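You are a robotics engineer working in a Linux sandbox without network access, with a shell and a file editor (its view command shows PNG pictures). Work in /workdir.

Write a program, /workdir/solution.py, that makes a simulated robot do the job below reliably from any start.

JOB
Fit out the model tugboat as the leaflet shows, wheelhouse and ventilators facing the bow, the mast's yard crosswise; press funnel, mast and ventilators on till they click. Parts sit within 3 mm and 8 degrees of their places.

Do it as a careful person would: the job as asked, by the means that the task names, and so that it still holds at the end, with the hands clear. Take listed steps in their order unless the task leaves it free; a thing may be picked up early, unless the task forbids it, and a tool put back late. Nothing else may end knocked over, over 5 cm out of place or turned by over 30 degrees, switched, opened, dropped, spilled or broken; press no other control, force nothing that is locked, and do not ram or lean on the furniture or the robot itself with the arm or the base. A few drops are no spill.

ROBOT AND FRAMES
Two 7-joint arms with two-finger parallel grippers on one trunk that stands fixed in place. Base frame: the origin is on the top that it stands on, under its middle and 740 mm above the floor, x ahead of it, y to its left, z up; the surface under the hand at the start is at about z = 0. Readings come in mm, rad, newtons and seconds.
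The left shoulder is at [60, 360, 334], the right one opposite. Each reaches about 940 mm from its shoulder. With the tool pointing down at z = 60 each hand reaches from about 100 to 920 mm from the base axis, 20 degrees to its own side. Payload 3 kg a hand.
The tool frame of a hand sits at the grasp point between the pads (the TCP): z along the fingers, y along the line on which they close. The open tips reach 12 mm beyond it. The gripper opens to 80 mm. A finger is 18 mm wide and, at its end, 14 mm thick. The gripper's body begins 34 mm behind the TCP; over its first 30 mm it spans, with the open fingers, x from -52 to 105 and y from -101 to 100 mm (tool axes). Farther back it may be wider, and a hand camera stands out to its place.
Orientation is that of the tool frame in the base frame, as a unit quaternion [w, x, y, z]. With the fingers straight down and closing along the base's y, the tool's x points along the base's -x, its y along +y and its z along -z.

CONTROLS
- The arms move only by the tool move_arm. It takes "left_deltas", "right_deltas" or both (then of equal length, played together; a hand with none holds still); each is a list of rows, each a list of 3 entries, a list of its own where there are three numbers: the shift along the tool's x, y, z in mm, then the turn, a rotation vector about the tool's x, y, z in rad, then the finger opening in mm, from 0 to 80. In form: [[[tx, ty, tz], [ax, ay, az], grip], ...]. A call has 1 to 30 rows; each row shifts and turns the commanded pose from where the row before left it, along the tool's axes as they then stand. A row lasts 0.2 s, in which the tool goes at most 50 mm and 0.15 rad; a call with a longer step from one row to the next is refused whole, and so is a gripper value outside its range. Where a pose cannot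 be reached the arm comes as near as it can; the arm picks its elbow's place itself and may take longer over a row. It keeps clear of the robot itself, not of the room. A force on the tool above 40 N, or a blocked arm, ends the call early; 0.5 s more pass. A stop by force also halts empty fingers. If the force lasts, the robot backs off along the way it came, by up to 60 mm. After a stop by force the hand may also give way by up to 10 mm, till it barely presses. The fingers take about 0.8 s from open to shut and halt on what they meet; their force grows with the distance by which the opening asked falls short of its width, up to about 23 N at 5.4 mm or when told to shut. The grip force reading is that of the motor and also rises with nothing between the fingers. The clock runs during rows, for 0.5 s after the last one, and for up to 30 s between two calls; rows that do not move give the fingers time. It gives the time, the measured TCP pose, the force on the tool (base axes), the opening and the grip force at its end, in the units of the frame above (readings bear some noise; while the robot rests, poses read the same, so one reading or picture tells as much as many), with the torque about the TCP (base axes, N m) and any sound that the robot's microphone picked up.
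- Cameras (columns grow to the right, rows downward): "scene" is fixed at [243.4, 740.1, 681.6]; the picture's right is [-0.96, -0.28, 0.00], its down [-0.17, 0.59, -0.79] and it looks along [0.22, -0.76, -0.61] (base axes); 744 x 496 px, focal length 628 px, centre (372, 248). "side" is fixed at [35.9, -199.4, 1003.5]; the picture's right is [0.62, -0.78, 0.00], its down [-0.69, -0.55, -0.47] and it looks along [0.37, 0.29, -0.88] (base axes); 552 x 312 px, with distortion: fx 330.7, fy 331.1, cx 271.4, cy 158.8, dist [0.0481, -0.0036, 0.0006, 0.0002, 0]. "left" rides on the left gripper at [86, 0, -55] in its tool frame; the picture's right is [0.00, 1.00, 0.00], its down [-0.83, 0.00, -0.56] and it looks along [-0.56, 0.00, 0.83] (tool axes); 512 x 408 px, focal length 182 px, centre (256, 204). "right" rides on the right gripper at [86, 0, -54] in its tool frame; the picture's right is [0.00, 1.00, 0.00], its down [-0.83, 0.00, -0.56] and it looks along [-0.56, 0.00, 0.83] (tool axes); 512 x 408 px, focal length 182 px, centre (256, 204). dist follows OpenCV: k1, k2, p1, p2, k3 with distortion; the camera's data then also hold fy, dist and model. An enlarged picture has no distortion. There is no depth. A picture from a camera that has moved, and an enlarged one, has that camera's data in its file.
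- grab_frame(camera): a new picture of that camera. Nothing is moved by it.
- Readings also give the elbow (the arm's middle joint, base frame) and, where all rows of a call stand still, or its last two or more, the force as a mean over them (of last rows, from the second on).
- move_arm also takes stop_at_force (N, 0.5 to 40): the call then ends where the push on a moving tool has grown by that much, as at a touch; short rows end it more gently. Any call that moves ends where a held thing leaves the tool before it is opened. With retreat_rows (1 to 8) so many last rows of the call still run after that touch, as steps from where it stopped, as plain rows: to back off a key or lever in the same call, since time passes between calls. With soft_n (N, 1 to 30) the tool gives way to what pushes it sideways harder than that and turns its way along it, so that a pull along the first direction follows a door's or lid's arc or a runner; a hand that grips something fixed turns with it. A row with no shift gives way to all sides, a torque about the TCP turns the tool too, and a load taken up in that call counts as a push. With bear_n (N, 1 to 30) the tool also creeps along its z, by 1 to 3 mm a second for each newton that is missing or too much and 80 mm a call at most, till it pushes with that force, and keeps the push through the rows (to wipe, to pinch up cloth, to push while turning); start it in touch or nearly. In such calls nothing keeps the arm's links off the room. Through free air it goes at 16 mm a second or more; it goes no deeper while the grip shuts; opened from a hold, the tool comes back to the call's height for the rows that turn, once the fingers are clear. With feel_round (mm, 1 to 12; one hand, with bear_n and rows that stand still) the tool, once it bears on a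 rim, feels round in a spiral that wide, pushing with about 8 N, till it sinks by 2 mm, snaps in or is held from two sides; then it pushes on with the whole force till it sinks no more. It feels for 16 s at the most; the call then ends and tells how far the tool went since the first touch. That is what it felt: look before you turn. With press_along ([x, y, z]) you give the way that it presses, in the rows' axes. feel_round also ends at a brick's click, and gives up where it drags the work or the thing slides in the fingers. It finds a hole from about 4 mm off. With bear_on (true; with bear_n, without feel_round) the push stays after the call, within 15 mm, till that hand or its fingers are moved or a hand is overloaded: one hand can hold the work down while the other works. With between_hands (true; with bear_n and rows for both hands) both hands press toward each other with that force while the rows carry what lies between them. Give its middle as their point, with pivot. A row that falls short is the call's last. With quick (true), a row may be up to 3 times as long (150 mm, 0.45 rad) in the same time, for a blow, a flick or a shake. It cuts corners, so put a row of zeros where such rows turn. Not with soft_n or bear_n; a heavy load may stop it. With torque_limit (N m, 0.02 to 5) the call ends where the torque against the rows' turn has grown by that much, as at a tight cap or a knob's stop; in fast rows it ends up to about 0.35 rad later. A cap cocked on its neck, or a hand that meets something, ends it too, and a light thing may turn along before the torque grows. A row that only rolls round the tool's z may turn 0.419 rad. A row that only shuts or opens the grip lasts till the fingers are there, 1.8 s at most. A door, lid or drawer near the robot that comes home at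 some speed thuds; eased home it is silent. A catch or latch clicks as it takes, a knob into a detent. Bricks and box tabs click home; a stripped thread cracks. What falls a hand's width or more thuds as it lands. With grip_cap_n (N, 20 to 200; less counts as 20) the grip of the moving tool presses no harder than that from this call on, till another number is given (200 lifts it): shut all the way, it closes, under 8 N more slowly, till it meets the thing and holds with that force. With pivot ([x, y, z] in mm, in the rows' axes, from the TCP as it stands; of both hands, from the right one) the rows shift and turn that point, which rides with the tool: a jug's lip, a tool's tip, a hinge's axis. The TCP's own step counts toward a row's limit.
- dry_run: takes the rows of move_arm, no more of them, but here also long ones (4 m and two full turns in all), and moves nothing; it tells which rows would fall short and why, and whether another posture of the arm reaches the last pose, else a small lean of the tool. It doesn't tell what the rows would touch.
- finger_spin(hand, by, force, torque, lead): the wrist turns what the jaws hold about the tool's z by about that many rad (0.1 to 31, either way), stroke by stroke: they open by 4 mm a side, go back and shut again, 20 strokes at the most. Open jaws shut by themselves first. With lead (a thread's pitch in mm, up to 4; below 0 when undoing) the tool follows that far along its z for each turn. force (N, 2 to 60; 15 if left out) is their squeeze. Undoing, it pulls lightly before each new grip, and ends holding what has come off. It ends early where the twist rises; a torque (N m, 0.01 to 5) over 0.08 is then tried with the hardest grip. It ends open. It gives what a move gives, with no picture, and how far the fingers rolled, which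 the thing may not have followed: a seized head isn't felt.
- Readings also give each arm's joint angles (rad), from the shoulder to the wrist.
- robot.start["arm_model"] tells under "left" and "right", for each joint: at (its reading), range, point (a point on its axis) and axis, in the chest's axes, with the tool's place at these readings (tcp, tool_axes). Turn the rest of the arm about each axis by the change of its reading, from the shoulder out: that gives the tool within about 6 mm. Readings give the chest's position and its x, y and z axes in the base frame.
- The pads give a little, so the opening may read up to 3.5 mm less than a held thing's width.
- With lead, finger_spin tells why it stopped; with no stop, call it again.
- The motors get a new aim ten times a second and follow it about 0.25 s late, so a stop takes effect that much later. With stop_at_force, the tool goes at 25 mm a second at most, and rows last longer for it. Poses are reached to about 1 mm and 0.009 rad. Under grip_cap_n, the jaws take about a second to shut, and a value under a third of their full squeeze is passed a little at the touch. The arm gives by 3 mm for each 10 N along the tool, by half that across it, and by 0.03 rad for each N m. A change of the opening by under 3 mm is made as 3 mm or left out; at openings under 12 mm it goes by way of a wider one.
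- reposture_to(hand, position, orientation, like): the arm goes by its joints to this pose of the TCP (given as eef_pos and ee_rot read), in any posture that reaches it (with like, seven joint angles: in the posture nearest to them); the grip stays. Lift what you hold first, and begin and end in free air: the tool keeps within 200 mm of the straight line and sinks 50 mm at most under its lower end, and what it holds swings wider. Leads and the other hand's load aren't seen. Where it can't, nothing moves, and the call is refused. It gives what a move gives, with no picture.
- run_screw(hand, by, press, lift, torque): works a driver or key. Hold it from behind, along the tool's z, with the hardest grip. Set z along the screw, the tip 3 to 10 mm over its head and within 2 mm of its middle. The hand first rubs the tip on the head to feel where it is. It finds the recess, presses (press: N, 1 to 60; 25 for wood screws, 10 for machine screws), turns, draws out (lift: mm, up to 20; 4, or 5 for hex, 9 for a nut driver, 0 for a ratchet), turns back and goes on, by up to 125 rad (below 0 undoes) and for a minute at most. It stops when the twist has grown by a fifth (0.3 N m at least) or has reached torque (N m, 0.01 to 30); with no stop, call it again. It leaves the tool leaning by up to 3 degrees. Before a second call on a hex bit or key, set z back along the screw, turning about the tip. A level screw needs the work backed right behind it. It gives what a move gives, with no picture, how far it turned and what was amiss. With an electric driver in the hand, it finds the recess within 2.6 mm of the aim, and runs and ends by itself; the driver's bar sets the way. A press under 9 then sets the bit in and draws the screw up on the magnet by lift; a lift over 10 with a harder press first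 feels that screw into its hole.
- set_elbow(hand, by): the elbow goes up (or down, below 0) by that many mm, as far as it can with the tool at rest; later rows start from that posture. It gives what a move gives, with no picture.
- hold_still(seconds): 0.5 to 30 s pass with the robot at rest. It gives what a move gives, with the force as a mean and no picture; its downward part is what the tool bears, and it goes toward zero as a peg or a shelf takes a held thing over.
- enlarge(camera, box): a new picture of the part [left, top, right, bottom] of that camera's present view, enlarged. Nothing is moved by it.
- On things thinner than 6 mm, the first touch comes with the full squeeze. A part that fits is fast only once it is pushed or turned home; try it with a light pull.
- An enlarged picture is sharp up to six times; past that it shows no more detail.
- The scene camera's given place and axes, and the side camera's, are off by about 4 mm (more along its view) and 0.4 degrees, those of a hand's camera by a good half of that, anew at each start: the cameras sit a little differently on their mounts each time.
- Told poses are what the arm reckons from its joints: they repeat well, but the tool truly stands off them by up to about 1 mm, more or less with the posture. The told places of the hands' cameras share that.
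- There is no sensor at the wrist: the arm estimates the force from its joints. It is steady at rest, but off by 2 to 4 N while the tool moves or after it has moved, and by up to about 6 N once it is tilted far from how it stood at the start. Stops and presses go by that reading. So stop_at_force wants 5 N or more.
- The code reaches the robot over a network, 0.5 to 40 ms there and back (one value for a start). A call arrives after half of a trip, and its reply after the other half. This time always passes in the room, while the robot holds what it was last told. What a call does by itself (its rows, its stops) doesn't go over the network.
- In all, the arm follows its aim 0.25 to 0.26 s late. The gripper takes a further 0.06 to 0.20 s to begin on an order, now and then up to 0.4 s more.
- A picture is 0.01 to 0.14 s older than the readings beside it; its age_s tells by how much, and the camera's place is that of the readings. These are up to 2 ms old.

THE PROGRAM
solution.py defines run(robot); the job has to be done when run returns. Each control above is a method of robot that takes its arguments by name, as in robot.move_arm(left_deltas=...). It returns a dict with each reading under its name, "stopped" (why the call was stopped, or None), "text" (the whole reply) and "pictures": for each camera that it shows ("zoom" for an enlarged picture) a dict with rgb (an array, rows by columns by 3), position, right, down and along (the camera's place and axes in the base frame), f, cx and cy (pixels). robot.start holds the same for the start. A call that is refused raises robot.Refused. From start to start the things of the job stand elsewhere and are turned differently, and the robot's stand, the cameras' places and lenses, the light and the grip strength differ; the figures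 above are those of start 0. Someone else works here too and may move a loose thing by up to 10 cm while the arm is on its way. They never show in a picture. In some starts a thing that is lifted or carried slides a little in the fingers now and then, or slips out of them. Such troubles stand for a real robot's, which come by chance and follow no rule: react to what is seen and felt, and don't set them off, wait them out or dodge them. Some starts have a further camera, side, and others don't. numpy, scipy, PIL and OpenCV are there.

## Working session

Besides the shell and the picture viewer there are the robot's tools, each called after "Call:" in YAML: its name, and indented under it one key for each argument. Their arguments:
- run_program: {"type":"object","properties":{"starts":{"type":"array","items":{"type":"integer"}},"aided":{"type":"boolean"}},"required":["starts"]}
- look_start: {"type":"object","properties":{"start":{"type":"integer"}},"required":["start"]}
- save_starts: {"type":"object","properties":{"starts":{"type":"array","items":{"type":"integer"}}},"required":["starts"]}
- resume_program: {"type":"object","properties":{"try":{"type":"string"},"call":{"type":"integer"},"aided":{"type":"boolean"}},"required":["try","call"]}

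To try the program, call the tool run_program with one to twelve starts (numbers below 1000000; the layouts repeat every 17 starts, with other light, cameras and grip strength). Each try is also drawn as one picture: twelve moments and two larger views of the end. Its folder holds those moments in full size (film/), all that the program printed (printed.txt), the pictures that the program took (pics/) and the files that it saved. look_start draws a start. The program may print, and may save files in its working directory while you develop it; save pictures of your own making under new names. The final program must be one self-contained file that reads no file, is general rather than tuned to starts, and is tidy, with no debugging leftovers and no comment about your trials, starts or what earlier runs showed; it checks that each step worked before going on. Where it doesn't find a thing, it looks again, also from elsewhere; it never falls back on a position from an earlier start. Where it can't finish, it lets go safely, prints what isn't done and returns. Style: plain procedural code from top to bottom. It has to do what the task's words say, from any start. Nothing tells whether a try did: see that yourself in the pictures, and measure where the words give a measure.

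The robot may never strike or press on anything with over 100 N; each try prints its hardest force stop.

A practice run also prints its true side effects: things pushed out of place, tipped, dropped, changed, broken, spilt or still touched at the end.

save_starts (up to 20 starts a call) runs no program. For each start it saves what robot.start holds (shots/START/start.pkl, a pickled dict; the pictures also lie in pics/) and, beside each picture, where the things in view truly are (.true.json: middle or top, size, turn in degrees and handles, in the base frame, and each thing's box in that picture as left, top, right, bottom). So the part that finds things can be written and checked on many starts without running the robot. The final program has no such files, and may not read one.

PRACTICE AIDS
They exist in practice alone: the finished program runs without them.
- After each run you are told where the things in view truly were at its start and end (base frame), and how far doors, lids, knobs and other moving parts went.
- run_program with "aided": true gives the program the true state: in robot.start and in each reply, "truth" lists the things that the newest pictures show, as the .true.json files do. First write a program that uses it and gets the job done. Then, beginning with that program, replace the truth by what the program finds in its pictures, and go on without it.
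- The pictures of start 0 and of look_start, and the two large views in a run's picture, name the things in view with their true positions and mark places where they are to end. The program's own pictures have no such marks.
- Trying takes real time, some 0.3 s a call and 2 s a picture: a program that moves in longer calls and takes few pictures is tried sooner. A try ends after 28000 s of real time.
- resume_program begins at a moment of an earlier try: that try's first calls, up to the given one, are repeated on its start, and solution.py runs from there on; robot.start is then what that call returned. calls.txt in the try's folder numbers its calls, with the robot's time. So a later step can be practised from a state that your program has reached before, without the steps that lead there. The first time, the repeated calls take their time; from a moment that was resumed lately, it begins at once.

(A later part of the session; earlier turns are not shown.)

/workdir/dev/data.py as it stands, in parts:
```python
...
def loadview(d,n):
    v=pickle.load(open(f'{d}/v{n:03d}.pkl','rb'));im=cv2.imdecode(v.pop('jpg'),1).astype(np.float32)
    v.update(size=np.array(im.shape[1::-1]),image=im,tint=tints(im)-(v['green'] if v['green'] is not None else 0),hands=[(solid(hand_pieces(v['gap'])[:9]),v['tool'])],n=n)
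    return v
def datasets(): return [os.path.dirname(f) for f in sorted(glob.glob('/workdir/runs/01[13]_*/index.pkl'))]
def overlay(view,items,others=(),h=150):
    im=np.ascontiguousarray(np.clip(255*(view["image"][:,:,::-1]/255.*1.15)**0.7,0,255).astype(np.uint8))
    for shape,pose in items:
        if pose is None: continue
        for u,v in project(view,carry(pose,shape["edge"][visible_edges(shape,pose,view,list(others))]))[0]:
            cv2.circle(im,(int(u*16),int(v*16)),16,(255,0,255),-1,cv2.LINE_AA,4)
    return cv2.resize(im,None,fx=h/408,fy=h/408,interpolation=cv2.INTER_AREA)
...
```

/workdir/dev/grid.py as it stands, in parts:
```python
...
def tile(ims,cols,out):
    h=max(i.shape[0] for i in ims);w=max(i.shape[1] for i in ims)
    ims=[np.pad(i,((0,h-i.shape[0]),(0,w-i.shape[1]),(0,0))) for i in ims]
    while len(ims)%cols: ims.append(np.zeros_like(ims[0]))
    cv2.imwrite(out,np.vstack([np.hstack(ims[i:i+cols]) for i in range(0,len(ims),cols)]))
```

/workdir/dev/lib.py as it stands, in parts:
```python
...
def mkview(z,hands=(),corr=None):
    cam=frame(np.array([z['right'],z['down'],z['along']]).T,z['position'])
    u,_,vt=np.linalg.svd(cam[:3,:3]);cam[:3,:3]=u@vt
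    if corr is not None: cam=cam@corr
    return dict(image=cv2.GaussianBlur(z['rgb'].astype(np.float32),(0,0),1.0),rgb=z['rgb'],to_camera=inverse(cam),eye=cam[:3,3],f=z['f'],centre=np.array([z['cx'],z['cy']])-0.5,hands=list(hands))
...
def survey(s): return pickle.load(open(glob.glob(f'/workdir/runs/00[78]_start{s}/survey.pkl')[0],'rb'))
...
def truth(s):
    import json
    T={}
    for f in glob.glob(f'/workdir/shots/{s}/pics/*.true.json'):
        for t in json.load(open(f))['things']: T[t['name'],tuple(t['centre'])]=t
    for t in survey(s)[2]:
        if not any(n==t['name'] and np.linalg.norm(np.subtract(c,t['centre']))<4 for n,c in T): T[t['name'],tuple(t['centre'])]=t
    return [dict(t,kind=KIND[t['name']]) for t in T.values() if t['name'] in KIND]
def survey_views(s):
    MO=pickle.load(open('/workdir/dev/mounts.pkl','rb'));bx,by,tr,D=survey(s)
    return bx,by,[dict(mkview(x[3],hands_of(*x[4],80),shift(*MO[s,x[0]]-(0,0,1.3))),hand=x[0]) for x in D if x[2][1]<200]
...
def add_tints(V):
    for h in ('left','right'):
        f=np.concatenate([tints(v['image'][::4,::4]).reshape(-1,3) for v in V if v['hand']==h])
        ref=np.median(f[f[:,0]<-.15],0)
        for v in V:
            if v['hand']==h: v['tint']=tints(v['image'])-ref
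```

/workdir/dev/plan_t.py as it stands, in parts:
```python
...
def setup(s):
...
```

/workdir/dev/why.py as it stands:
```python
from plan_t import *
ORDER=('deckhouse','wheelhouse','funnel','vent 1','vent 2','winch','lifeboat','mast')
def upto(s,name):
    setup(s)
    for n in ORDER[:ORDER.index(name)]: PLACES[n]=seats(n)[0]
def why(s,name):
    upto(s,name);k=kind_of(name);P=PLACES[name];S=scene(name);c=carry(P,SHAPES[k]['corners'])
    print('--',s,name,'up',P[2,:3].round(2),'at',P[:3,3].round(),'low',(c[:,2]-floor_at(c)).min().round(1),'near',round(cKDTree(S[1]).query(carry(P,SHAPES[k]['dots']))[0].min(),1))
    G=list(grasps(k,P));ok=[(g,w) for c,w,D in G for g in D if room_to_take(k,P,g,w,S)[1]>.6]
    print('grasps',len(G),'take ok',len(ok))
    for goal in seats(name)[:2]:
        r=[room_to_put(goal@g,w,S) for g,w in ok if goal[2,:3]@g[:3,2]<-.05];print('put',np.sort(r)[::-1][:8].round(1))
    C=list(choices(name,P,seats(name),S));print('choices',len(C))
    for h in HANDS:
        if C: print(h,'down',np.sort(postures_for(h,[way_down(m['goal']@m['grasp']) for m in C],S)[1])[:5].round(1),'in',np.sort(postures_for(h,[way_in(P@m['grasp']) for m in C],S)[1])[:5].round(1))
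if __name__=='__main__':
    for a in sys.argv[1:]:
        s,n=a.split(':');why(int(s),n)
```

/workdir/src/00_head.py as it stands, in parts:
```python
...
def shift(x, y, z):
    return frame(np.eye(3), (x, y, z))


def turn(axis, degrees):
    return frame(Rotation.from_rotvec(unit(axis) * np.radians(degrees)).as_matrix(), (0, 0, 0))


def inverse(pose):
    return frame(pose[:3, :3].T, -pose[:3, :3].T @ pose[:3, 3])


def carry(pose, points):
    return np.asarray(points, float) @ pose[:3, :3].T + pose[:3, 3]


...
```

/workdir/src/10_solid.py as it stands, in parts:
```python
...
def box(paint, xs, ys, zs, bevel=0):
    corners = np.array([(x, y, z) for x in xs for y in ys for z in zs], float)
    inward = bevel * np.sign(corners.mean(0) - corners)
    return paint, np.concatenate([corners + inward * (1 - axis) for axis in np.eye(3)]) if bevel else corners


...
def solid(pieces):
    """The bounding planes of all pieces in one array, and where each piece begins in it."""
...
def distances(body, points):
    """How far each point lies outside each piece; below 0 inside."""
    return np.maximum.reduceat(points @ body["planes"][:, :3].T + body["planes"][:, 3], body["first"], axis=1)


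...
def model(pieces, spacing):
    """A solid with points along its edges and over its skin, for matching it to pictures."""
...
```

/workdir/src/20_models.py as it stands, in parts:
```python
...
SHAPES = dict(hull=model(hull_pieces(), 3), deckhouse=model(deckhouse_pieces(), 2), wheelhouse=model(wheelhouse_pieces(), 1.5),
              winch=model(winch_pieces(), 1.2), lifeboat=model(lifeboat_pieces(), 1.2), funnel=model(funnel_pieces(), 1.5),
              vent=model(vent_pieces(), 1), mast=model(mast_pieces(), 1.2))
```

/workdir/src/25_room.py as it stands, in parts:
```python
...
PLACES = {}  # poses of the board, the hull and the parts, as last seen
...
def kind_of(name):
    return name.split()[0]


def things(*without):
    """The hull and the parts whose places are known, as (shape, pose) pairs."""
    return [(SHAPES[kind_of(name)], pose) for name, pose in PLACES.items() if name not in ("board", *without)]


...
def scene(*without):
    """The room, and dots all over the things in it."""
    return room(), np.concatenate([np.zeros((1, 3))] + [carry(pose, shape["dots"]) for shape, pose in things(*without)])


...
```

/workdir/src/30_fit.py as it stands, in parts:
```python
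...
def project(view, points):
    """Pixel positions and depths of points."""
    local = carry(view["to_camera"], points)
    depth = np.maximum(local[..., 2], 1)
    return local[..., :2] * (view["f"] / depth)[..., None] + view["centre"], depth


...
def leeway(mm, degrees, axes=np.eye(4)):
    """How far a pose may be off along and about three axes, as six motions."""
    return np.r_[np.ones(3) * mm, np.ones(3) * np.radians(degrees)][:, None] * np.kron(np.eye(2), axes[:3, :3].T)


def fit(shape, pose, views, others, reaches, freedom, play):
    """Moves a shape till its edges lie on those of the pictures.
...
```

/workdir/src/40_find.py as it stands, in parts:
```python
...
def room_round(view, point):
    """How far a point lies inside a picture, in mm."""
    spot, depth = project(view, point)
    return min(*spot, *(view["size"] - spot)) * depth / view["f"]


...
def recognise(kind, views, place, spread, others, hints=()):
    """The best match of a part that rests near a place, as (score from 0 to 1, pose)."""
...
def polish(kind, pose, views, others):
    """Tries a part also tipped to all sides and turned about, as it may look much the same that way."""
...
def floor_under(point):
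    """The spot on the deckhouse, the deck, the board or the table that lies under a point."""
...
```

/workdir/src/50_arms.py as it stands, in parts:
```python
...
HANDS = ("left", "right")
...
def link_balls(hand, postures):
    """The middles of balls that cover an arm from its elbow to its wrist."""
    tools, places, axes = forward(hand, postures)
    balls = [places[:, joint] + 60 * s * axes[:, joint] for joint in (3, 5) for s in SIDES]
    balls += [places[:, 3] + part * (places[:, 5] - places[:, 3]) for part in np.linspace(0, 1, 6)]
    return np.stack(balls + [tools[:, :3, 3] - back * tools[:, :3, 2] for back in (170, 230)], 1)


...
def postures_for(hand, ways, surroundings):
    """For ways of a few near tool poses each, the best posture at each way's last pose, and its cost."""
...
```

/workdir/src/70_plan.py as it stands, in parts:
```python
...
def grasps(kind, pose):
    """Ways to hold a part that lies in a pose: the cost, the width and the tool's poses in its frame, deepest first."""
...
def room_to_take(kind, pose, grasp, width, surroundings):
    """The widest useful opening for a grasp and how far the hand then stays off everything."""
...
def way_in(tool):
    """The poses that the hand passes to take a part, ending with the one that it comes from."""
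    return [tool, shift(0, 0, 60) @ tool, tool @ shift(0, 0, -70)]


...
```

```bash
cd /workdir/dev; export OMP_NUM_THREADS=1 OPENBLAS_NUM_THREADS=1; sed -i 's/(c\[:,2\]-floor_at(c))/(c[:,2]-[floor_under(x+(0,0,9))[2] for x in c])/' why.py; python why.py "0:vent 2" "3:vent 2" "5:vent 1" 5:mast "6:vent 1" "6:vent 2" 6:lifeboat "8:vent 2" "9:vent 1" "9:vent 2" "10:vent 1" 10:mast "11:vent 1" "11:vent 2" 12:mast 13:mast "14:vent 1" 14:mast "16:vent 1" "16:vent 2" 16:mast 2>&1 | grep -v "^put \[\]"
```

```text
-- 0 vent 2 up [-0.99  0.03  0.09] at [352. 272.   9.] low -6.0 near 126.1
grasps 552 take ok 0
choices 0
-- 3 vent 2 up [0.4  0.73 0.56] at [175. 124.  -2.] low -7.7 near 177.8
grasps 460 take ok 0
choices 0
-- 5 vent 1 up [-0.98  0.12  0.14] at [375. 126.   7.] low -7.4 near 22.2
grasps 552 take ok 0
choices 0
-- 5 mast up [-1.    0.05 -0.02] at [ 238. -438.   16.] low -1.0 near 93.4
grasps 690 take ok 2
choices 0
-- 6 vent 1 up [-0.97 -0.22  0.06] at [265. 289.   7.] low -8.0 near 175.5
grasps 552 take ok 0
choices 0
-- 6 vent 2 up [ 0.24 -0.94  0.24] at [538. 287.   1.] low -4.9 near 183.1
grasps 506 take ok 0
choices 0
-- 6 lifeboat up [0.99 0.01 0.16] at [ 209. -172.    6.] low -2.0 near 173.0
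grasps 46 take ok 99
put [-3.2 -3.4 -3.6 -4.  -4.  -5.  -5.9 -8.4]
choices 0
-- 8 vent 2 up [-0.94 -0.07  0.34] at [208. 207.   8.] low -6.7 near 187.3
grasps 552 take ok 65
put [-0.7 -1.9 -1.9 -1.9 -1.9 -1.9 -1.9 -1.9]
choices 0
-- 9 vent 1 up [-0.92 -0.18  0.34] at [138. 195.   1.] low -4.7 near 180.0
grasps 552 take ok 0
choices 0
-- 9 vent 2 up [-1.   -0.07 -0.  ] at [263.   4.  13.] low -5.0 near 9.2
grasps 552 take ok 0
choices 0
-- 10 vent 1 up [-1.    0.01  0.02] at [291. 273.  10.] low -6.4 near 138.6
grasps 552 take ok 0
choices 0
-- 10 mast up [-0.91 -0.42  0.06] at [ 198. -157.    6.] low -1.0 near 132.1
grasps 690 take ok 0
choices 0
-- 11 vent 1 up [-0.94  0.04  0.34] at [180. 200.  -1.] low -7.6 near 196.5
grasps 552 take ok 0
choices 0
-- 11 vent 2 up [-0.99 -0.06  0.11] at [474. 262.   8.] low -8.0 near 137.6
grasps 552 take ok 0
choices 0
-- 12 mast up [-0.98  0.18  0.09] at [  57. -167.    4.] low -3.2 near 116.8
grasps 690 take ok 76
put [ -3.2  -4.5  -4.5  -4.7  -9.2 -12.7 -17.5 -18.7]
put [5.5 5.5 5.5 5.5 5.5 5.5 5.5 5.5]
choices 27
left down [0.3 0.3 0.4 0.5 0.6] in [inf inf inf inf inf]
right down [0.1 0.1 0.3 0.3 0.3] in [inf inf inf inf inf]
-- 13 mast up [-0.97  0.19 -0.13] at [ 248. -134.   19.] low -1.1 near 129.3
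grasps 690 take ok 44
put [ -2.2 -27.7 -28.4 -29.2 -43.1 -44.1]
put [ 5.5  4.   3.3  2.9  1.1 -3.9]
choices 5
left down [0.2 0.2 0.2 0.3 0.3] in [inf inf inf inf inf]
right down [inf inf inf inf inf] in [inf inf inf inf inf]
-- 14 vent 1 up [-1.    0.06  0.02] at [436. 181.  13.] low -4.2 near 93.6
grasps 552 take ok 0
choices 0
-- 14 mast up [-0.92 -0.39  0.09] at [ 496. -284.    4.] low -3.1 near 122.2
grasps 690 take ok 0
choices 0
-- 16 vent 1 up [-1.    0.07  0.03] at [320. 268.  11.] low -6.2 near 67.0
grasps 552 take ok 0
choices 0
-- 16 vent 2 up [-1.    0.02 -0.  ] at [422. 291.  12.] low -5.5 near 92.3
grasps 552 take ok 0
choices 0
-- 16 mast up [-0.97  0.21 -0.12] at [ 484. -182.   18.] low -1.2 near 98.4
grasps 690 take ok 0
choices 0
```

```bash
cd /workdir/dev; cat det.py | head -50; cat data.py; cat close.py | head -40; ls ../runs | tr '\n' ' '
```

```text
from close import *
CL=pickle.load(open('close.pkl','rb'))
def one(d):
    I=pickle.load(open(d+'/index.pkl','rb'));PLACES.clear();PLACES.update(I['places']);V=[loadview(d,n) for n in I['survey']];out=[];t0=time.time();T=list(I['truth']);ims=[]
    for name in sorted(PARTS,key=lambda n:list(SIGNS).index(kind_of(n))):
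        k=kind_of(name);M=SHAPES[k];r='X'
        for i,P in enumerate(islice(search(k,V,things()),4)):
            c=carry(P,M['middle']);hit=[t for t in T if KIND[t['name']]==k and np.linalg.norm((c-t['centre'])[:2])<14]
            if hit:
                T.remove(hit[0]);cl=[x for x in CL if x[0]==d and x[3]==k and np.linalg.norm(carry(x[5],M['middle'])-hit[0]['centre'])<9]
                PLACES[name]=cl[0][5] if cl else P;r=str(i);break
            v=max(V,key=lambda v:v['f']/project(v,c)[1]*min(1,room_round(v,c)/M['radius']));ims.append(label(cut_out(v,M,P,c),d[-2:]+k))
        if r=='X' and not any(KIND[t['name']]==k for t in T): r='-'
        out.append(r)
    for t in T:
        c=np.array(t['centre']);v=max(V,key=lambda v:v['f']/project(v,c)[1]*min(1,room_round(v,c)/30));ims.append(label(cut_out(v,SHAPES['vent'],None,c),d[-2:]+'MISS'))
    return '%s:%s %.0fs'%(d[-2:],''.join(out),time.time()-t0),ims
def cut_out(v,M,P,c):
    im=overlay(v,[(M,P)],h=408);s,dp=project(v,c);h=int((M['radius']+20)*v['f']/dp);im=np.pad(im,((300,300),(300,300),(0,0)));x,y=np.clip(s.astype(int),0,(511,407))+300
    return cv2.resize(im[y-h:y+h,x-h:x+h],(140,140))
if __name__=='__main__':
    R=Pool(2).map(one,datasets(),1);print('  '.join(r[0] for r in R));tile(sum((r[1] for r in R),[])[:50],10,'/tmp/m.png')
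from lib import *
def loadview(d,n):
    v=pickle.load(open(f'{d}/v{n:03d}.pkl','rb'));im=cv2.imdecode(v.pop('jpg'),1).astype(np.float32)
    v.update(size=np.array(im.shape[1::-1]),image=im,tint=tints(im)-(v['green'] if v['green'] is not None else 0),hands=[(solid(hand_pieces(v['gap'])[:9]),v['tool'])],n=n)
    return v
def datasets(): return [os.path.dirname(f) for f in sorted(glob.glob('/workdir/runs/01[13]_*/index.pkl'))]
def overlay(view,items,others=(),h=150):
    im=np.ascontiguousarray(np.clip(255*(view["image"][:,:,::-1]/255.*1.15)**0.7,0,255).astype(np.uint8))
    for shape,pose in items:
        if pose is None: continue
        for u,v in project(view,carry(pose,shape["edge"][visible_edges(shape,pose,view,list(others))]))[0]:
            cv2.circle(im,(int(u*16),int(v*16)),16,(255,0,255),-1,cv2.LINE_AA,4)
    return cv2.resize(im,None,fx=h/408,fy=h/408,interpolation=cv2.INTER_AREA)
def label(im,t):
    cv2.putText(im,t,(2,11),0,0.38,(0,255,255),1,cv2.LINE_AA);return im
from data import *
from multiprocessing import Pool
import time
cv2.setNumThreads(1)
def err(k,p,t):
    yaw=np.degrees(np.arctan2(p[1,0],p[0,0]));tilt=angle_between(p[:3,2],Z);e=carry(p,SHAPES[k]['middle'])-t['centre']
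    dy=abs((yaw-t['yaw'])%360-180)
    if k=='winch': dy=min(dy,180-dy)
    return e,tilt-t['tilt'],0 if k in('vent','mast','funnel') else dy
def one(d):
    I=pickle.load(open(d+'/index.pkl','rb'));PLACES.clear();PLACES.update(I['places']);R=[];rng=np.random.default_rng(1)
    for k,c,a,b in I['close']:
        t=[t for t in I['truth'] if np.allclose(t['centre'],c)][0]
        V=[loadview(d,a),loadview(d,b)];p=np.r_[c[:2]+rng.normal(size=2)*2,floor_under(c)[2]];t0=time.time()
        s,P=recognise(k,V,p,14 if k!='mast' else 36,things());s,P=polish(k,P,V,things())
        R.append((d,a,b,k,s,P,err(k,P,t),time.time()-t0))
    return R
if __name__=='__main__':
    R=sum(Pool(2).map(one,datasets(),1),[]);pickle.dump(R,open('close.pkl','wb'))
    for kind in SIGNS:
        Q=[r for r in R if r[3]==kind]
        print(kind,'min',sorted(round(r[4],2) for r in Q)[:3],'t%.1f'%np.mean([r[7] for r in Q]),'rms',np.sqrt(np.mean([r[6][0]**2 for r in Q],0)).round(1),[(r[0][-2:],round(r[4],2),r[6][0].round(),round(r[6][1]),round(r[6][2])) for r in Q if np.linalg.norm(r[6][0])>3.5 or abs(r[6][1])>3 or r[6][2]>4])
002_start1 003_start0 004_start0 005_start0 006_start0 007_start0 007_start1 007_start10 007_start11 007_start2 007_start3 007_start4 007_start5 007_start6 007_start7 007_start8 007_start9 008_start12 008_start13 008_start14 008_start15 008_start16 009_start0 009_start1 009_start2 010_start0 010_start1 010_start5 011_start17 011_start18 011_start19 011_start20 011_start21 011_start22 011_start23 011_start24 011_start25 011_start26 011_start27 011_start29 013_start19 013_start20 013_start21 013_start29 013_start30 013_start33 014_start0 014_start2 015_start0 015_start2 016_start2 016_start4 016_start5 017_start5 018_start9 
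```

```bash
cd /workdir/dev; export OMP_NUM_THREADS=1 OPENBLAS_NUM_THREADS=1; cat > poses2.py <<'E'
from data import *
from multiprocessing import Pool
CL=pickle.load(open('close.pkl','rb'))
def one(s):
    bx,by,V=survey_views(s);add_tints(V)
    for v in V: v['size']=np.array(v['image'].shape[1::-1])
    PLACES.clear();PLACES['board']=shift(bx,by,0);PLACES['hull']=shift(bx+55,by,76)@turn(Z,90)
    ds=sorted({c[0] for c in CL if int(c[0].split('start')[1])%17==s});out=[]
    for t in truth(s):
        k=t['kind'];c=np.array(t['centre'])
        hit=[x for x in CL if x[0] in ds and x[3]==k and np.linalg.norm(carry(x[5],SHAPES[k]['middle'])-c)<6]
        if hit: out.append((s,k,hit[-1][5],1,np.zeros(3)));continue
        sc,P=recognise(k,V,floor_under(c),14 if k!='mast' else 36,things())
        if P is None: print(s,k,'none');continue
        VV=sorted((v for v in V if room_round(v,c)>0),key=lambda v:-room_round(v,c))
        sc,P=polish(k,P,VV,things());e=carry(P,SHAPES[k]['middle'])-c;print(s,k,round(sc,2),e.round());out.append((s,k,P,sc,e))
    return out
if __name__=='__main__':
    R=sum(Pool(2).map(one,range(17),1),[]);pickle.dump(R,open('poses.pkl','wb'));print(len(R))
E
cp poses.pkl poses_old.pkl; python poses2.py | tr '\n' ';'; time python plan_t.py 2>&1 | sed 's/ [0-9]s;/;/g;s/ t[0-9]*>[0-9]*//g;s/ w[0-9]*+14//g'
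```

```text
2 mast 0.57 [-1.  2.  1.];11 deckhouse 0.47 [-0.  3. -1.];11 wheelhouse 0.57 [ 1.  2. -0.];11 winch 0.47 [-1. -0. -0.];11 lifeboat 0.58 [-1.  0. -0.];11 funnel 0.63 [-0.  2.  0.];11 vent 0.54 [ 1.  2. -0.];11 vent 0.45 [-1.  3.  0.];11 mast 0.47 [-1. -0.  1.];15 deckhouse 0.6 [-0.  1. -0.];15 wheelhouse 0.58 [-0.  1. -0.];15 winch 0.56 [-1.  0. -1.];15 lifeboat 0.62 [-0.  0. -0.];15 funnel 0.75 [1. 1. 1.];15 vent 0.58 [-0.  1.  0.];15 vent 0.49 [-1.  2.  4.];15 mast 0.57 [-0. -1.  0.];9 deckhouse 0.57 [-2.  1.  0.];9 wheelhouse 0.52 [-1.  2. -1.];9 winch 0.45 [-1.  2.  0.];9 lifeboat 0.56 [-1. -1. -0.];9 funnel 0.69 [-0.  3.  0.];9 vent 0.49 [-1. -1.  4.];9 vent 0.55 [-1.  3. -1.];9 mast 0.52 [-2. -1.  1.];12 mast 0.55 [ 0. -0.  1.];14 deckhouse 0.64 [-0.  1.  0.];14 wheelhouse 0.53 [-1.  1. -0.];14 winch 0.46 [-1.  1. -0.];14 lifeboat 0.65 [-1.  1. -0.];14 funnel 0.74 [0. 1. 0.];14 vent 0.59 [ 1.  2. -0.];14 vent 0.5 [-1.  1.  2.];14 mast 0.61 [-2. -0.  1.];136;0: dec r c1.0; whe l c0.5; fun l c1.5; ven l c1.8; ven r c9.9; win l c0.5; lif l c1.2; mas l c2.3 2s
1: dec r c3.3; whe l c1.0; fun l c1.5; ven r c1.4 | l c2.7; ven r c1.1 | l c2.6; win l c1.8 | l c0.9; lif l c1.1; mas l c7.4 2s
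2: dec l c1.5; whe l c1.5; fun r c3.5; ven NONE; ven r c8.9; win r c9.6 | l c0.9; lif l c1.6; mas l c3.5 1s
3: dec r c1.9; whe l c0.4; fun r c3.0 w28+8; ven r c6.5 | l c0.6; ven r c1.2 | r c3.6; win l c0.5; lif r c1.6; mas l c3.1 1s
4: dec r c0.5; whe l c0.3; fun r c3.4; ven l c1.6 | r c2.9; ven r c1.2 | r c3.6; win r c2.4; lif l c1.1; mas l c2.4 2s
5: dec r c2.9 w52+5; whe l c1.0; fun r c2.6 w28+5 | r c6.2 | l c2.3 24s; ven r c2.6; ven r c3.4; win l c3.2 | l c0.9; lif r c6.1 | l c2.1 10s; mas NONE 3s
6: dec r c0.7; whe l c1.2; fun r c2.3 w28+8; ven r c3.8 | l c0.7 16s; ven r c2.7 w13+5 | l c1.3 19s; win r c2.4; lif NONE 17s; mas l c2.9 2s
7: dec r c1.0; whe r c0.9; fun r c1.5; ven r c2.4; ven r c2.7; win r c3.3 | l c1.2; lif l c2.7; mas l c7.2 1s
8: dec r c0.7; whe l c3.1 w40+8; fun r c2.2 w28+8; ven r c3.6 w18+5; ven NONE; win l c0.7; lif l c2.6; mas r c2.4 2s
9: dec r c1.1; whe r c0.4; fun r c2.0; ven NONE; ven NONE; win r c1.9; lif l c1.8; mas l c6.5 w12+5 2s
10: dec r c0.6; whe l c1.1; fun r c4.9 w28+8; ven r c2.2; ven r c2.7; win NONE; lif l c1.0; mas NONE 1s
11: dec r c0.8 w52+8; whe r c0.7; fun l c4.2; ven l c3.5 w13+5; ven r c2.1; win l c0.5; lif l c1.1; mas l c1.9 w12+5 2s
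12: dec r c0.7; whe l c1.2; fun l c2.9; ven r c3.0 w13+5; ven NONE; win r c6.1; lif l c2.1; mas NONE 3s
13: dec r c0.7; whe l c0.4; fun r c7.8; ven r c3.6 w13+5; ven r c3.4; win l c2.0 | l c0.8; lif l c1.9; mas NONE 1s
14: dec r c1.1; whe r c0.6; fun r c1.8; ven r c3.3 w38+8 | l c7.1; ven NONE; win l c0.9; lif l c2.3; mas r c3.7 w7+5 1s
15: dec r c1.1; whe r c1.6; fun l c1.5; ven r c1.5 | r c3.1; ven r c4.8; win r c4.5 | l c1.2; lif l c1.7; mas l c8.0 1s
16: dec r c1.6; whe l c0.8; fun l c4.5 w28+5; ven r c2.4; ven r c0.8 | r c3.1; win l c3.1 | r c1.6 | l c4.3; lif l c1.0; mas NONE 1s
real	3m2.671s
user	5m57.335s
sys	0m0.185s
```

```bash
cd /workdir/dev; export OMP_NUM_THREADS=1 OPENBLAS_NUM_THREADS=1; python why.py "2:vent 1" 5:mast 6:lifeboat "8:vent 2" "9:vent 1" "9:vent 2" 10:winch 10:mast "12:vent 2" 12:mast 13:mast "14:vent 2" 16:mast 2>&1 | grep -v "^put \[\]"; python - <<'E'
from plan_t import *
for s in (2,5,6,8,9,10,12,13,14,16):
    setup(s);print(s,PLACES['board'][:2,3].round(),end='; ')
E
```

```text
-- 2 vent 1 up [-1.    0.    0.01] at [262. -28.  17.] low -0.0 near 38.7
grasps 552 take ok 0
choices 0
-- 5 mast up [-1.    0.08 -0.04] at [ 236. -438.   17.] low -0.0 near 94.9
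grasps 690 take ok 4
choices 0
-- 6 lifeboat up [0.98 0.   0.17] at [ 209. -171.    8.] low -0.0 near 172.1
grasps 46 take ok 133
put [-2.3 -2.4 -2.5 -2.8 -3.2 -3.4 -3.7 -4.3]
choices 0
-- 8 vent 2 up [-0.93 -0.23 -0.29] at [212. 204.  19.] low 0.1 near 182.2
grasps 552 take ok 142
put [ 0.8  0.8  0.8  0.1 -0.5 -2.5 -3.1 -3.5]
choices 2
left down [inf inf] in [inf inf]
right down [0.6 0.6] in [2.6 2.6]
-- 9 vent 1 up [-0.93 -0.24  0.28] at [264.   3.  15.] low -0.4 near 12.1
grasps 552 take ok 0
choices 0
-- 9 vent 2 up [-0.91 -0.19  0.36] at [139. 194.   5.] low -1.1 near 177.7
grasps 552 take ok 0
choices 0
-- 10 winch up [ 1.   0.  -0.1] at [ 521. -263.   15.] low 3.2 near 131.0
grasps 46 take ok 0
choices 0
-- 10 mast up [0.92 0.39 0.07] at [ 198. -157.    7.] low -0.0 near 132.4
grasps 690 take ok 9
put [ 5.5  5.5  5.5  3.2 -2.1]
put [-28.7 -29.1 -29.4 -38.2 -43. ]
choices 4
left down [0.5 0.5 0.5 0.6] in [inf inf inf inf]
right down [inf inf inf inf] in [2.6 2.7 7.6 7.7]
-- 12 vent 2 up [ 0.86 -0.51  0.01] at [250. 283.   6.] low -0.0 near 145.8
grasps 506 take ok 63
choices 0
-- 12 mast up [-0.97  0.21  0.09] at [  58. -168.    7.] low -0.1 near 115.2
grasps 690 take ok 231
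put [-0.8 -2.6 -2.7 -3.6 -4.1 -4.2 -4.4 -4.4]
put [5.5 5.5 5.5 5.5 5.5 5.5 5.5 5.5]
choices 54
left down [0.2 0.3 0.3 0.3 0.3] in [inf inf inf inf inf]
right down [0.  0.  0.  0.2 0.2] in [inf inf inf inf inf]
-- 13 mast up [ 0.97 -0.17 -0.14] at [ 248. -135.   20.] low -0.0 near 129.1
grasps 690 take ok 120
put [5.5 5.5 5.5 5.5 5.5 5.5 5.5 5.5]
put [ -2.7  -2.8  -2.9 -17.7 -22.9 -25.1 -27.4 -27.7]
choices 16
left down [0.2 0.2 0.2 0.2 0.3] in [inf inf inf inf inf]
right down [inf inf inf inf inf] in [inf inf inf inf inf]
-- 14 vent 2 up [-0.07 -0.98  0.18] at [308. 249.   6.] low -0.3 near 150.5
grasps 506 take ok 77
put [-51.6 -55.6 -60.3 -61.5 -61.7 -63.  -63.2 -63.4]
choices 0
-- 16 mast up [ 0.97 -0.22 -0.14] at [ 482. -181.   20.] low -0.1 near 95.4
grasps 690 take ok 0
choices 0
2 [305. -59.]; 5 [ 305. -159.]; 6 [355.  -9.]; 8 [305. -59.]; 9 [305.  -9.]; 10 [355.  -9.]; 12 [255.  -9.]; 13 [355.  -9.]; 14 [305. -59.]; 16 [355.  41.]; 
```

```bash
cd /workdir/dev; export OMP_NUM_THREADS=1 OPENBLAS_NUM_THREADS=1; cat > ik_why.py <<'E'
from why import *
np.set_printoptions(precision=2,suppress=True,linewidth=200)
def ikw(s,name):
    upto(s,name);k=kind_of(name);P=PLACES[name];S=scene(name)
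    ok=[P@g for c,w,D in grasps(k,P) for g in D[1::2] if room_to_take(k,P,g,w,S)[1]>.6]
    ok=ok[::max(1,len(ok)//40)];print('--',s,name,len(ok))
    far=(solid([box('',(0,1),(0,1),(-900,-800))]),np.full((5,3),-999.))
    for h in HANDS:
        q,c=postures_for(h,[way_in(t)[:1] for t in ok],far);q3,c3=postures_for(h,[way_in(t) for t in ok],far);_,c2=postures_for(h,[way_in(t) for t in ok],S)
        f=np.isfinite(c);print(h,'free1',f.sum(),'free3',np.isfinite(c3).sum(),'room',np.isfinite(c2).sum(),'best',c2.min().round(1))
        for i in np.argsort(c)[:2]:
            if f[i]:
                b=link_balls(h,q[i][None])[0];D=distances(S[0],b);j=np.unravel_index(D.argmin(),D.shape);print('   ',c[i].round(1),q[i],'ball',j[0],b[j[0]].round(),'piece',j[1],'gap',(D.min()-62).round(),'dots',(cKDTree(S[1]).query(b)[0].min()-62).round())
for a in sys.argv[1:]:
    s,n=a.split(':');ikw(int(s),n)
E
python ik_why.py 12:mast 13:mast 10:mast 6:lifeboat 5:mast "12:vent 2"; python - <<'E'
from lib import *
import json
for s in range(17):
    for f in glob.glob(f'/workdir/shots/{s}/pics/*scene*.true.json')[:1]:
        for t in json.load(open(f))['things']:
            if 'leaflet' in t['name']: bx,by,_,_=survey(s);print(s,np.subtract(t['centre'],(bx,by,0)),t['size'],t['yaw'],t['tilt'],end=' | ')
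E
```

```text
-- 12 mast 79
left free1 73 free3 73 room 0 best inf
    2.6 [-0.26 -1.49  1.89  2.19  1.75  1.13  0.58] ball 8 [-42. -31. 235.] piece 2 gap -63.0 dots 153.0
    3.0 [-0.22 -1.56  1.86  2.2   1.79  1.19  0.61] ball 8 [-47. -28. 231.] piece 2 gap -66.0 dots 152.0
right free1 79 free3 0 room 0 best inf
    1.3 [ 1.68  0.29  0.07  2.94 -1.27  0.78 -0.06] ball 3 [ 28. -84. 220.] piece 2 gap -10.0 dots 139.0
    1.6 [ 1.6   0.25  0.07  2.96 -1.33  0.71 -0.09] ball 3 [ 48. -87. 228.] piece 2 gap -7.0 dots 145.0
-- 13 mast 28
left free1 27 free3 27 room 13 best 0.3
    0.3 [ 1.59  0.59 -0.33  2.19  1.22  0.51  1.  ] ball 10 [ 272. -110.  183.] piece 15 gap 61.0 dots 75.0
    0.3 [ 1.51  0.58 -0.25  2.19  1.17  0.47 -2.12] ball 10 [ 272. -110.  183.] piece 15 gap 61.0 dots 75.0
right free1 28 free3 12 room 12 best 0.8
    0.8 [ 1.72  0.31 -0.68  2.82  0.59  0.5  -0.35] ball 10 [ 272. -110.  183.] piece 15 gap 61.0 dots 75.0
    0.9 [-0.01  0.32  0.71  2.83 -0.53  0.48 -2.71] ball 10 [ 272. -110.  183.] piece 15 gap 61.0 dots 75.0
-- 10 mast 0
0 [259.   9. 133.] [420.0, 193.0, 265.0] -89.0 0 | 1 [264.  13. 133.] [420.0, 193.0, 265.0] -87.0 0 | 2 [255. -43. 133.] [420.0, 193.0, 265.0] -91.0 0 | 3 [260. -20. 133.] [420.0, 193.0, 265.0] -89.0 0 | 4 [272.  30. 133.] [420.0, 193.0, 265.0] -91.0 0 | 5 [270.   0. 133.] [420.0, 193.0, 265.0] -90.0 0 | 6 [269.  15. 133.] [420.0, 193.0, 265.0] -91.0 0 | 7 [259.  12. 133.] [420.0, 193.0, 265.0] -89.0 0 | 8 [264.  18. 133.] [420.0, 193.0, 265.0] -87.0 0 | 9 [264. -28. 133.] [420.0, 193.0, 265.0] -93.0 0 | 10 [264.  42. 133.] [420.0, 193.0, 265.0] -87.0 0 | 11 [260.  -6. 133.] [420.0, 193.0, 265.0] -89.0 0 | 12 [264.  19. 133.] [420.0, 193.0, 265.0] -87.0 0 | 13 [264.  -7. 133.] [420.0, 193.0, 265.0] -91.0 0 | 14 [270.   0. 133.]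 [420.0, 193.0, 265.0] -90.0 0 | 15 [264.  64. 133.] [420.0, 193.0, 265.0] -90.0 0 | 16 [275.  30. 133.] [420.0, 193.0, 265.0] -89.0 0 | Traceback (most recent call last):
  File "/workdir/dev/ik_why.py", line 15, in <module>
    s,n=a.split(':');ikw(int(s),n)
                     ~~~^^^^^^^^^^
  File "/workdir/dev/ik_why.py", line 9, in ikw
    q,c=postures_for(h,[way_in(t)[:1] for t in ok],far);q3,c3=postures_for(h,[way_in(t) for t in ok],far);_,c2=postures_for(h,[way_in(t) for t in ok],S)
        ~~~~~~~~~~~~^^^^^^^^^^^^^^^^^^^^^^^^^^^^^^^^^^^
  File "/workdir/src/50_arms.py", line 88, in postures_for
    outward = goals[:, 0, :2, 3] - 190 * goals[:, 0, :2, 2] - ARMS[hand]["point"][0, :2]
              ~~~~~^^^^^^^^^^^^^
IndexError: too many indices for array: array is 1-dimensional, but 4 were indexed
```

View /workdir/start0/pics/000_scene.png

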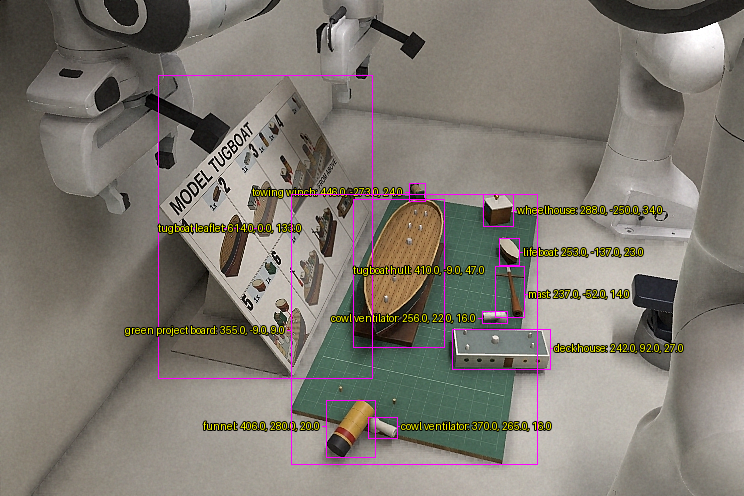

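```bash
cd /workdir/dev; export OMP_NUM_THREADS=1 OPENBLAS_NUM_THREADS=1; cat > leaf.py <<'E'
from data import *
import json
def leaf_truth(s):
    for f in glob.glob(f'/workdir/shots/{s}/pics/*.true.json'):
        for t in json.load(open(f))['things']:
            if 'leaflet' in t['name']: return shift(*t['centre'][:2],0)@turn(Z,t['yaw']+90)
if __name__=='__main__':
    ims=[]
    for s in (0,4,9,15):
        st=pickle.load(open(f'/workdir/shots/{s}/start.pkl','rb'));v=mkview(st['pictures']['scene']);T=leaf_truth(s)
        im=np.ascontiguousarray(v['rgb'][:,:,::-1])
        for xt,col in ((37,(0,0,255)),(80,(255,0,0))):
            P=project(v,carry(T,[(-96,-210,0),(-96,210,0),(xt,210,265),(xt,-210,265)]))[0];cv2.polylines(im,[P.astype(np.int32)],True,col,1,cv2.LINE_AA)
        ims.append(cv2.resize(im,(560,373)))
    tile(ims,2,'/tmp/m.png')
E
python leaf.py; ls ../shots | tr '\n' ' '
```

```text
0 1 10 11 12 13 14 15 16 2 3 4 5 6 7 8 9 
```

View /tmp/m.png

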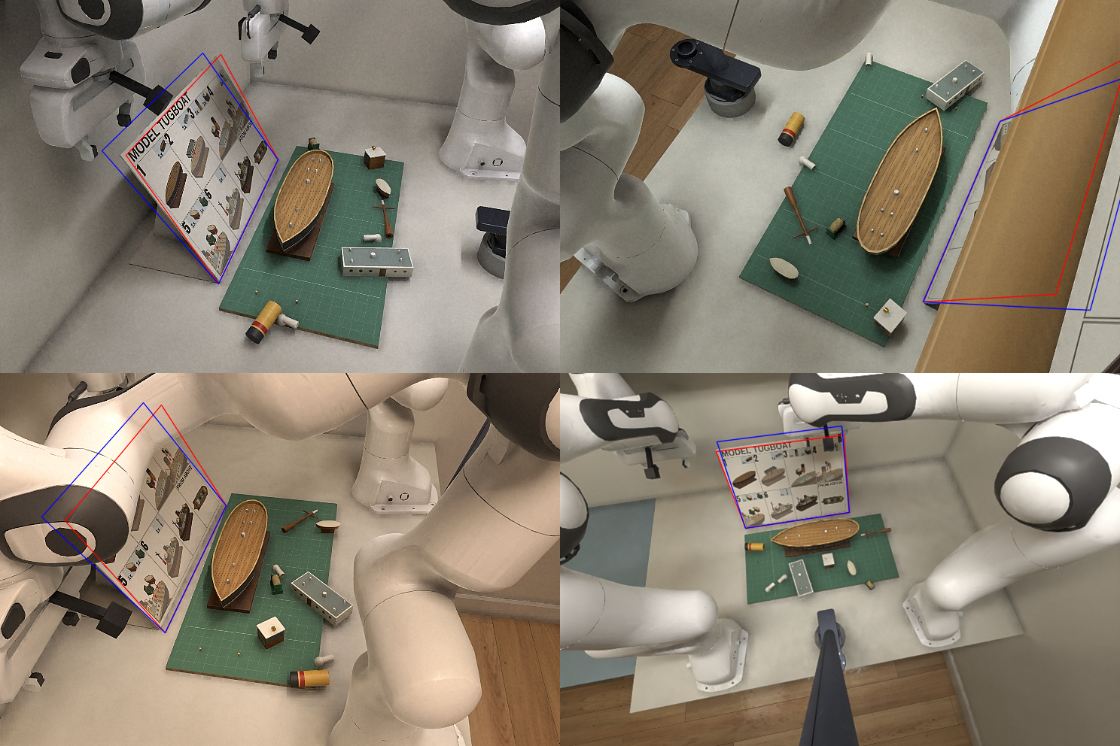

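```bash
cd /workdir/dev; export OMP_NUM_THREADS=1 OPENBLAS_NUM_THREADS=1; cat > leaf2.py <<'E'
from leaf import *
ims=[]
for d in ('/workdir/runs/016_start2','/workdir/runs/016_start4'):
    s=int(d.split('start')[1])%17;T=leaf_truth(s)
    for n in (2,4,5,11):
        v=loadview(d,n);im=overlay(v,[],h=408)
        for y in (-210,210):
            P=project(v,carry(T,[(-96,y,0),(-60,y,66)]))[0];cv2.circle(im,tuple(P[0].astype(int)),6,(0,0,255),1);cv2.circle(im,tuple(P[1].astype(int)),6,(255,0,0),1)
        ims.append(cv2.resize(im,(320,255)))
tile(ims,4,'/tmp/m.png')
E
python leaf2.py
```

```text
(no output)
```

View /tmp/m.png

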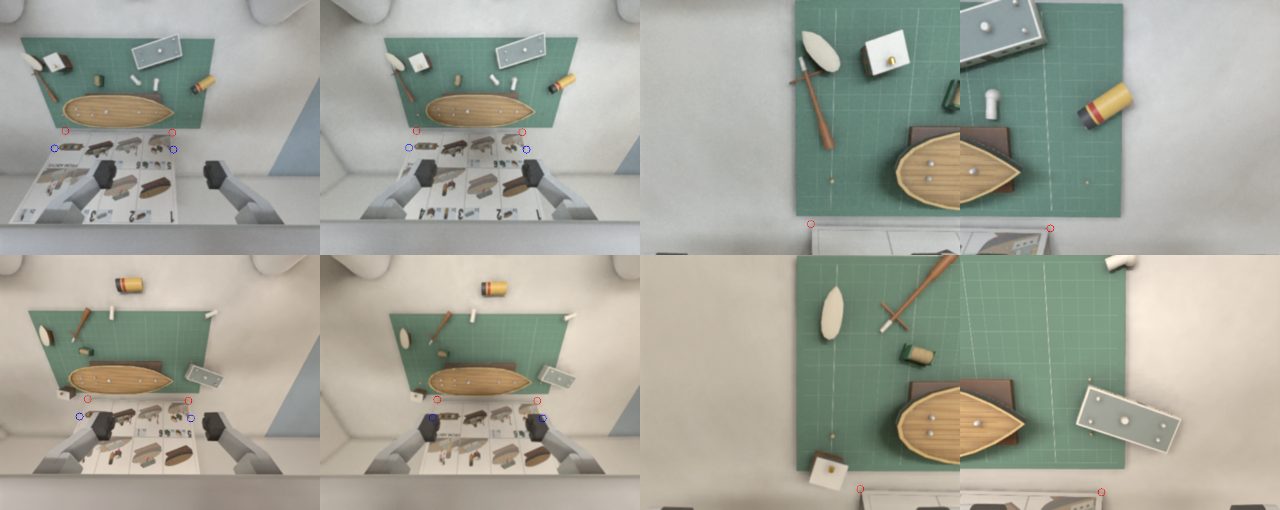

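```bash
cd /workdir/dev; export OMP_NUM_THREADS=1 OPENBLAS_NUM_THREADS=1; cat > leaf3.py <<'E'
from leaf import *
from multiprocessing import Pool
import time
cv2.setNumThreads(1)
M=model([("white", np.array([(x+dx,y,z) for x,z in ((0,0),(144,265)) for dx in (0,2) for y in (-210,210)],float))],4)
def one(d):
    I=pickle.load(open(d+'/index.pkl','rb'));PLACES.clear();PLACES.update(I['places']);V=[loadview(d,n) for n in I['survey']]
    s=int(d.split('start')[1])%17;T=leaf_truth(s)@shift(-96,0,0);t=time.time();V=V[::3]+V[2::3]
    R=[fit(M,PLACES['board']@shift(x,y,0),V,things(),(12,8,5,3),leeway((10,10,0),(0,0,3)),0.5) for x in (170,) for y in range(-80,81,16)]
    R.sort(key=lambda r:-r[1]);e=[inverse(T)@r[0] for r in R]
    sec=max([r[1] for r,x in zip(R,e) if abs(x[1,3]-e[0][1,3])>10]+[0])
    return '%s share %.2f second %.2f err %s yaw %.1f t%.1f'%(d[-2:],R[0][1],sec,e[0][:2,3].round(1),np.degrees(e[0][1,0]),time.time()-t)
if __name__=='__main__': print('\n'.join(Pool(2).map(one,datasets(),1)))
E
python leaf3.py
```

```text
17 share 0.81 second 0.80 err [ 1.7 -7.7] yaw -0.4 t0.5
18 share 0.85 second 0.81 err [3.3 0.3] yaw 0.2 t0.5
22 share 0.89 second 0.76 err [ 0.4 -1. ] yaw 0.1 t0.5
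23 share 0.90 second 0.77 err [1.4 0.8] yaw -0.7 t0.5
24 share 0.89 second 0.72 err [ 2.3 -0.1] yaw -0.3 t0.5
25 share 0.84 second 0.74 err [2.3 3.2] yaw -0.4 t0.6
27 share 0.86 second 0.72 err [1.2 0.5] yaw -0.2 t0.5
19 share 0.62 second 0.56 err [ 9.7 -0.2] yaw 0.5 t0.6
20 share 0.87 second 0.75 err [ 0.5 -0.7] yaw 0.5 t0.5
21 share 0.83 second 0.76 err [ 1.7 -1. ] yaw -0.2 t0.5
29 share 0.80 second 0.70 err [ 1.7 -6.7] yaw -0.2 t0.5
30 share 0.89 second 0.74 err [ 0.6 -0.2] yaw -0.1 t0.5
33 share 0.81 second 0.73 err [1.6 0.1] yaw 0.2 t0.5
```

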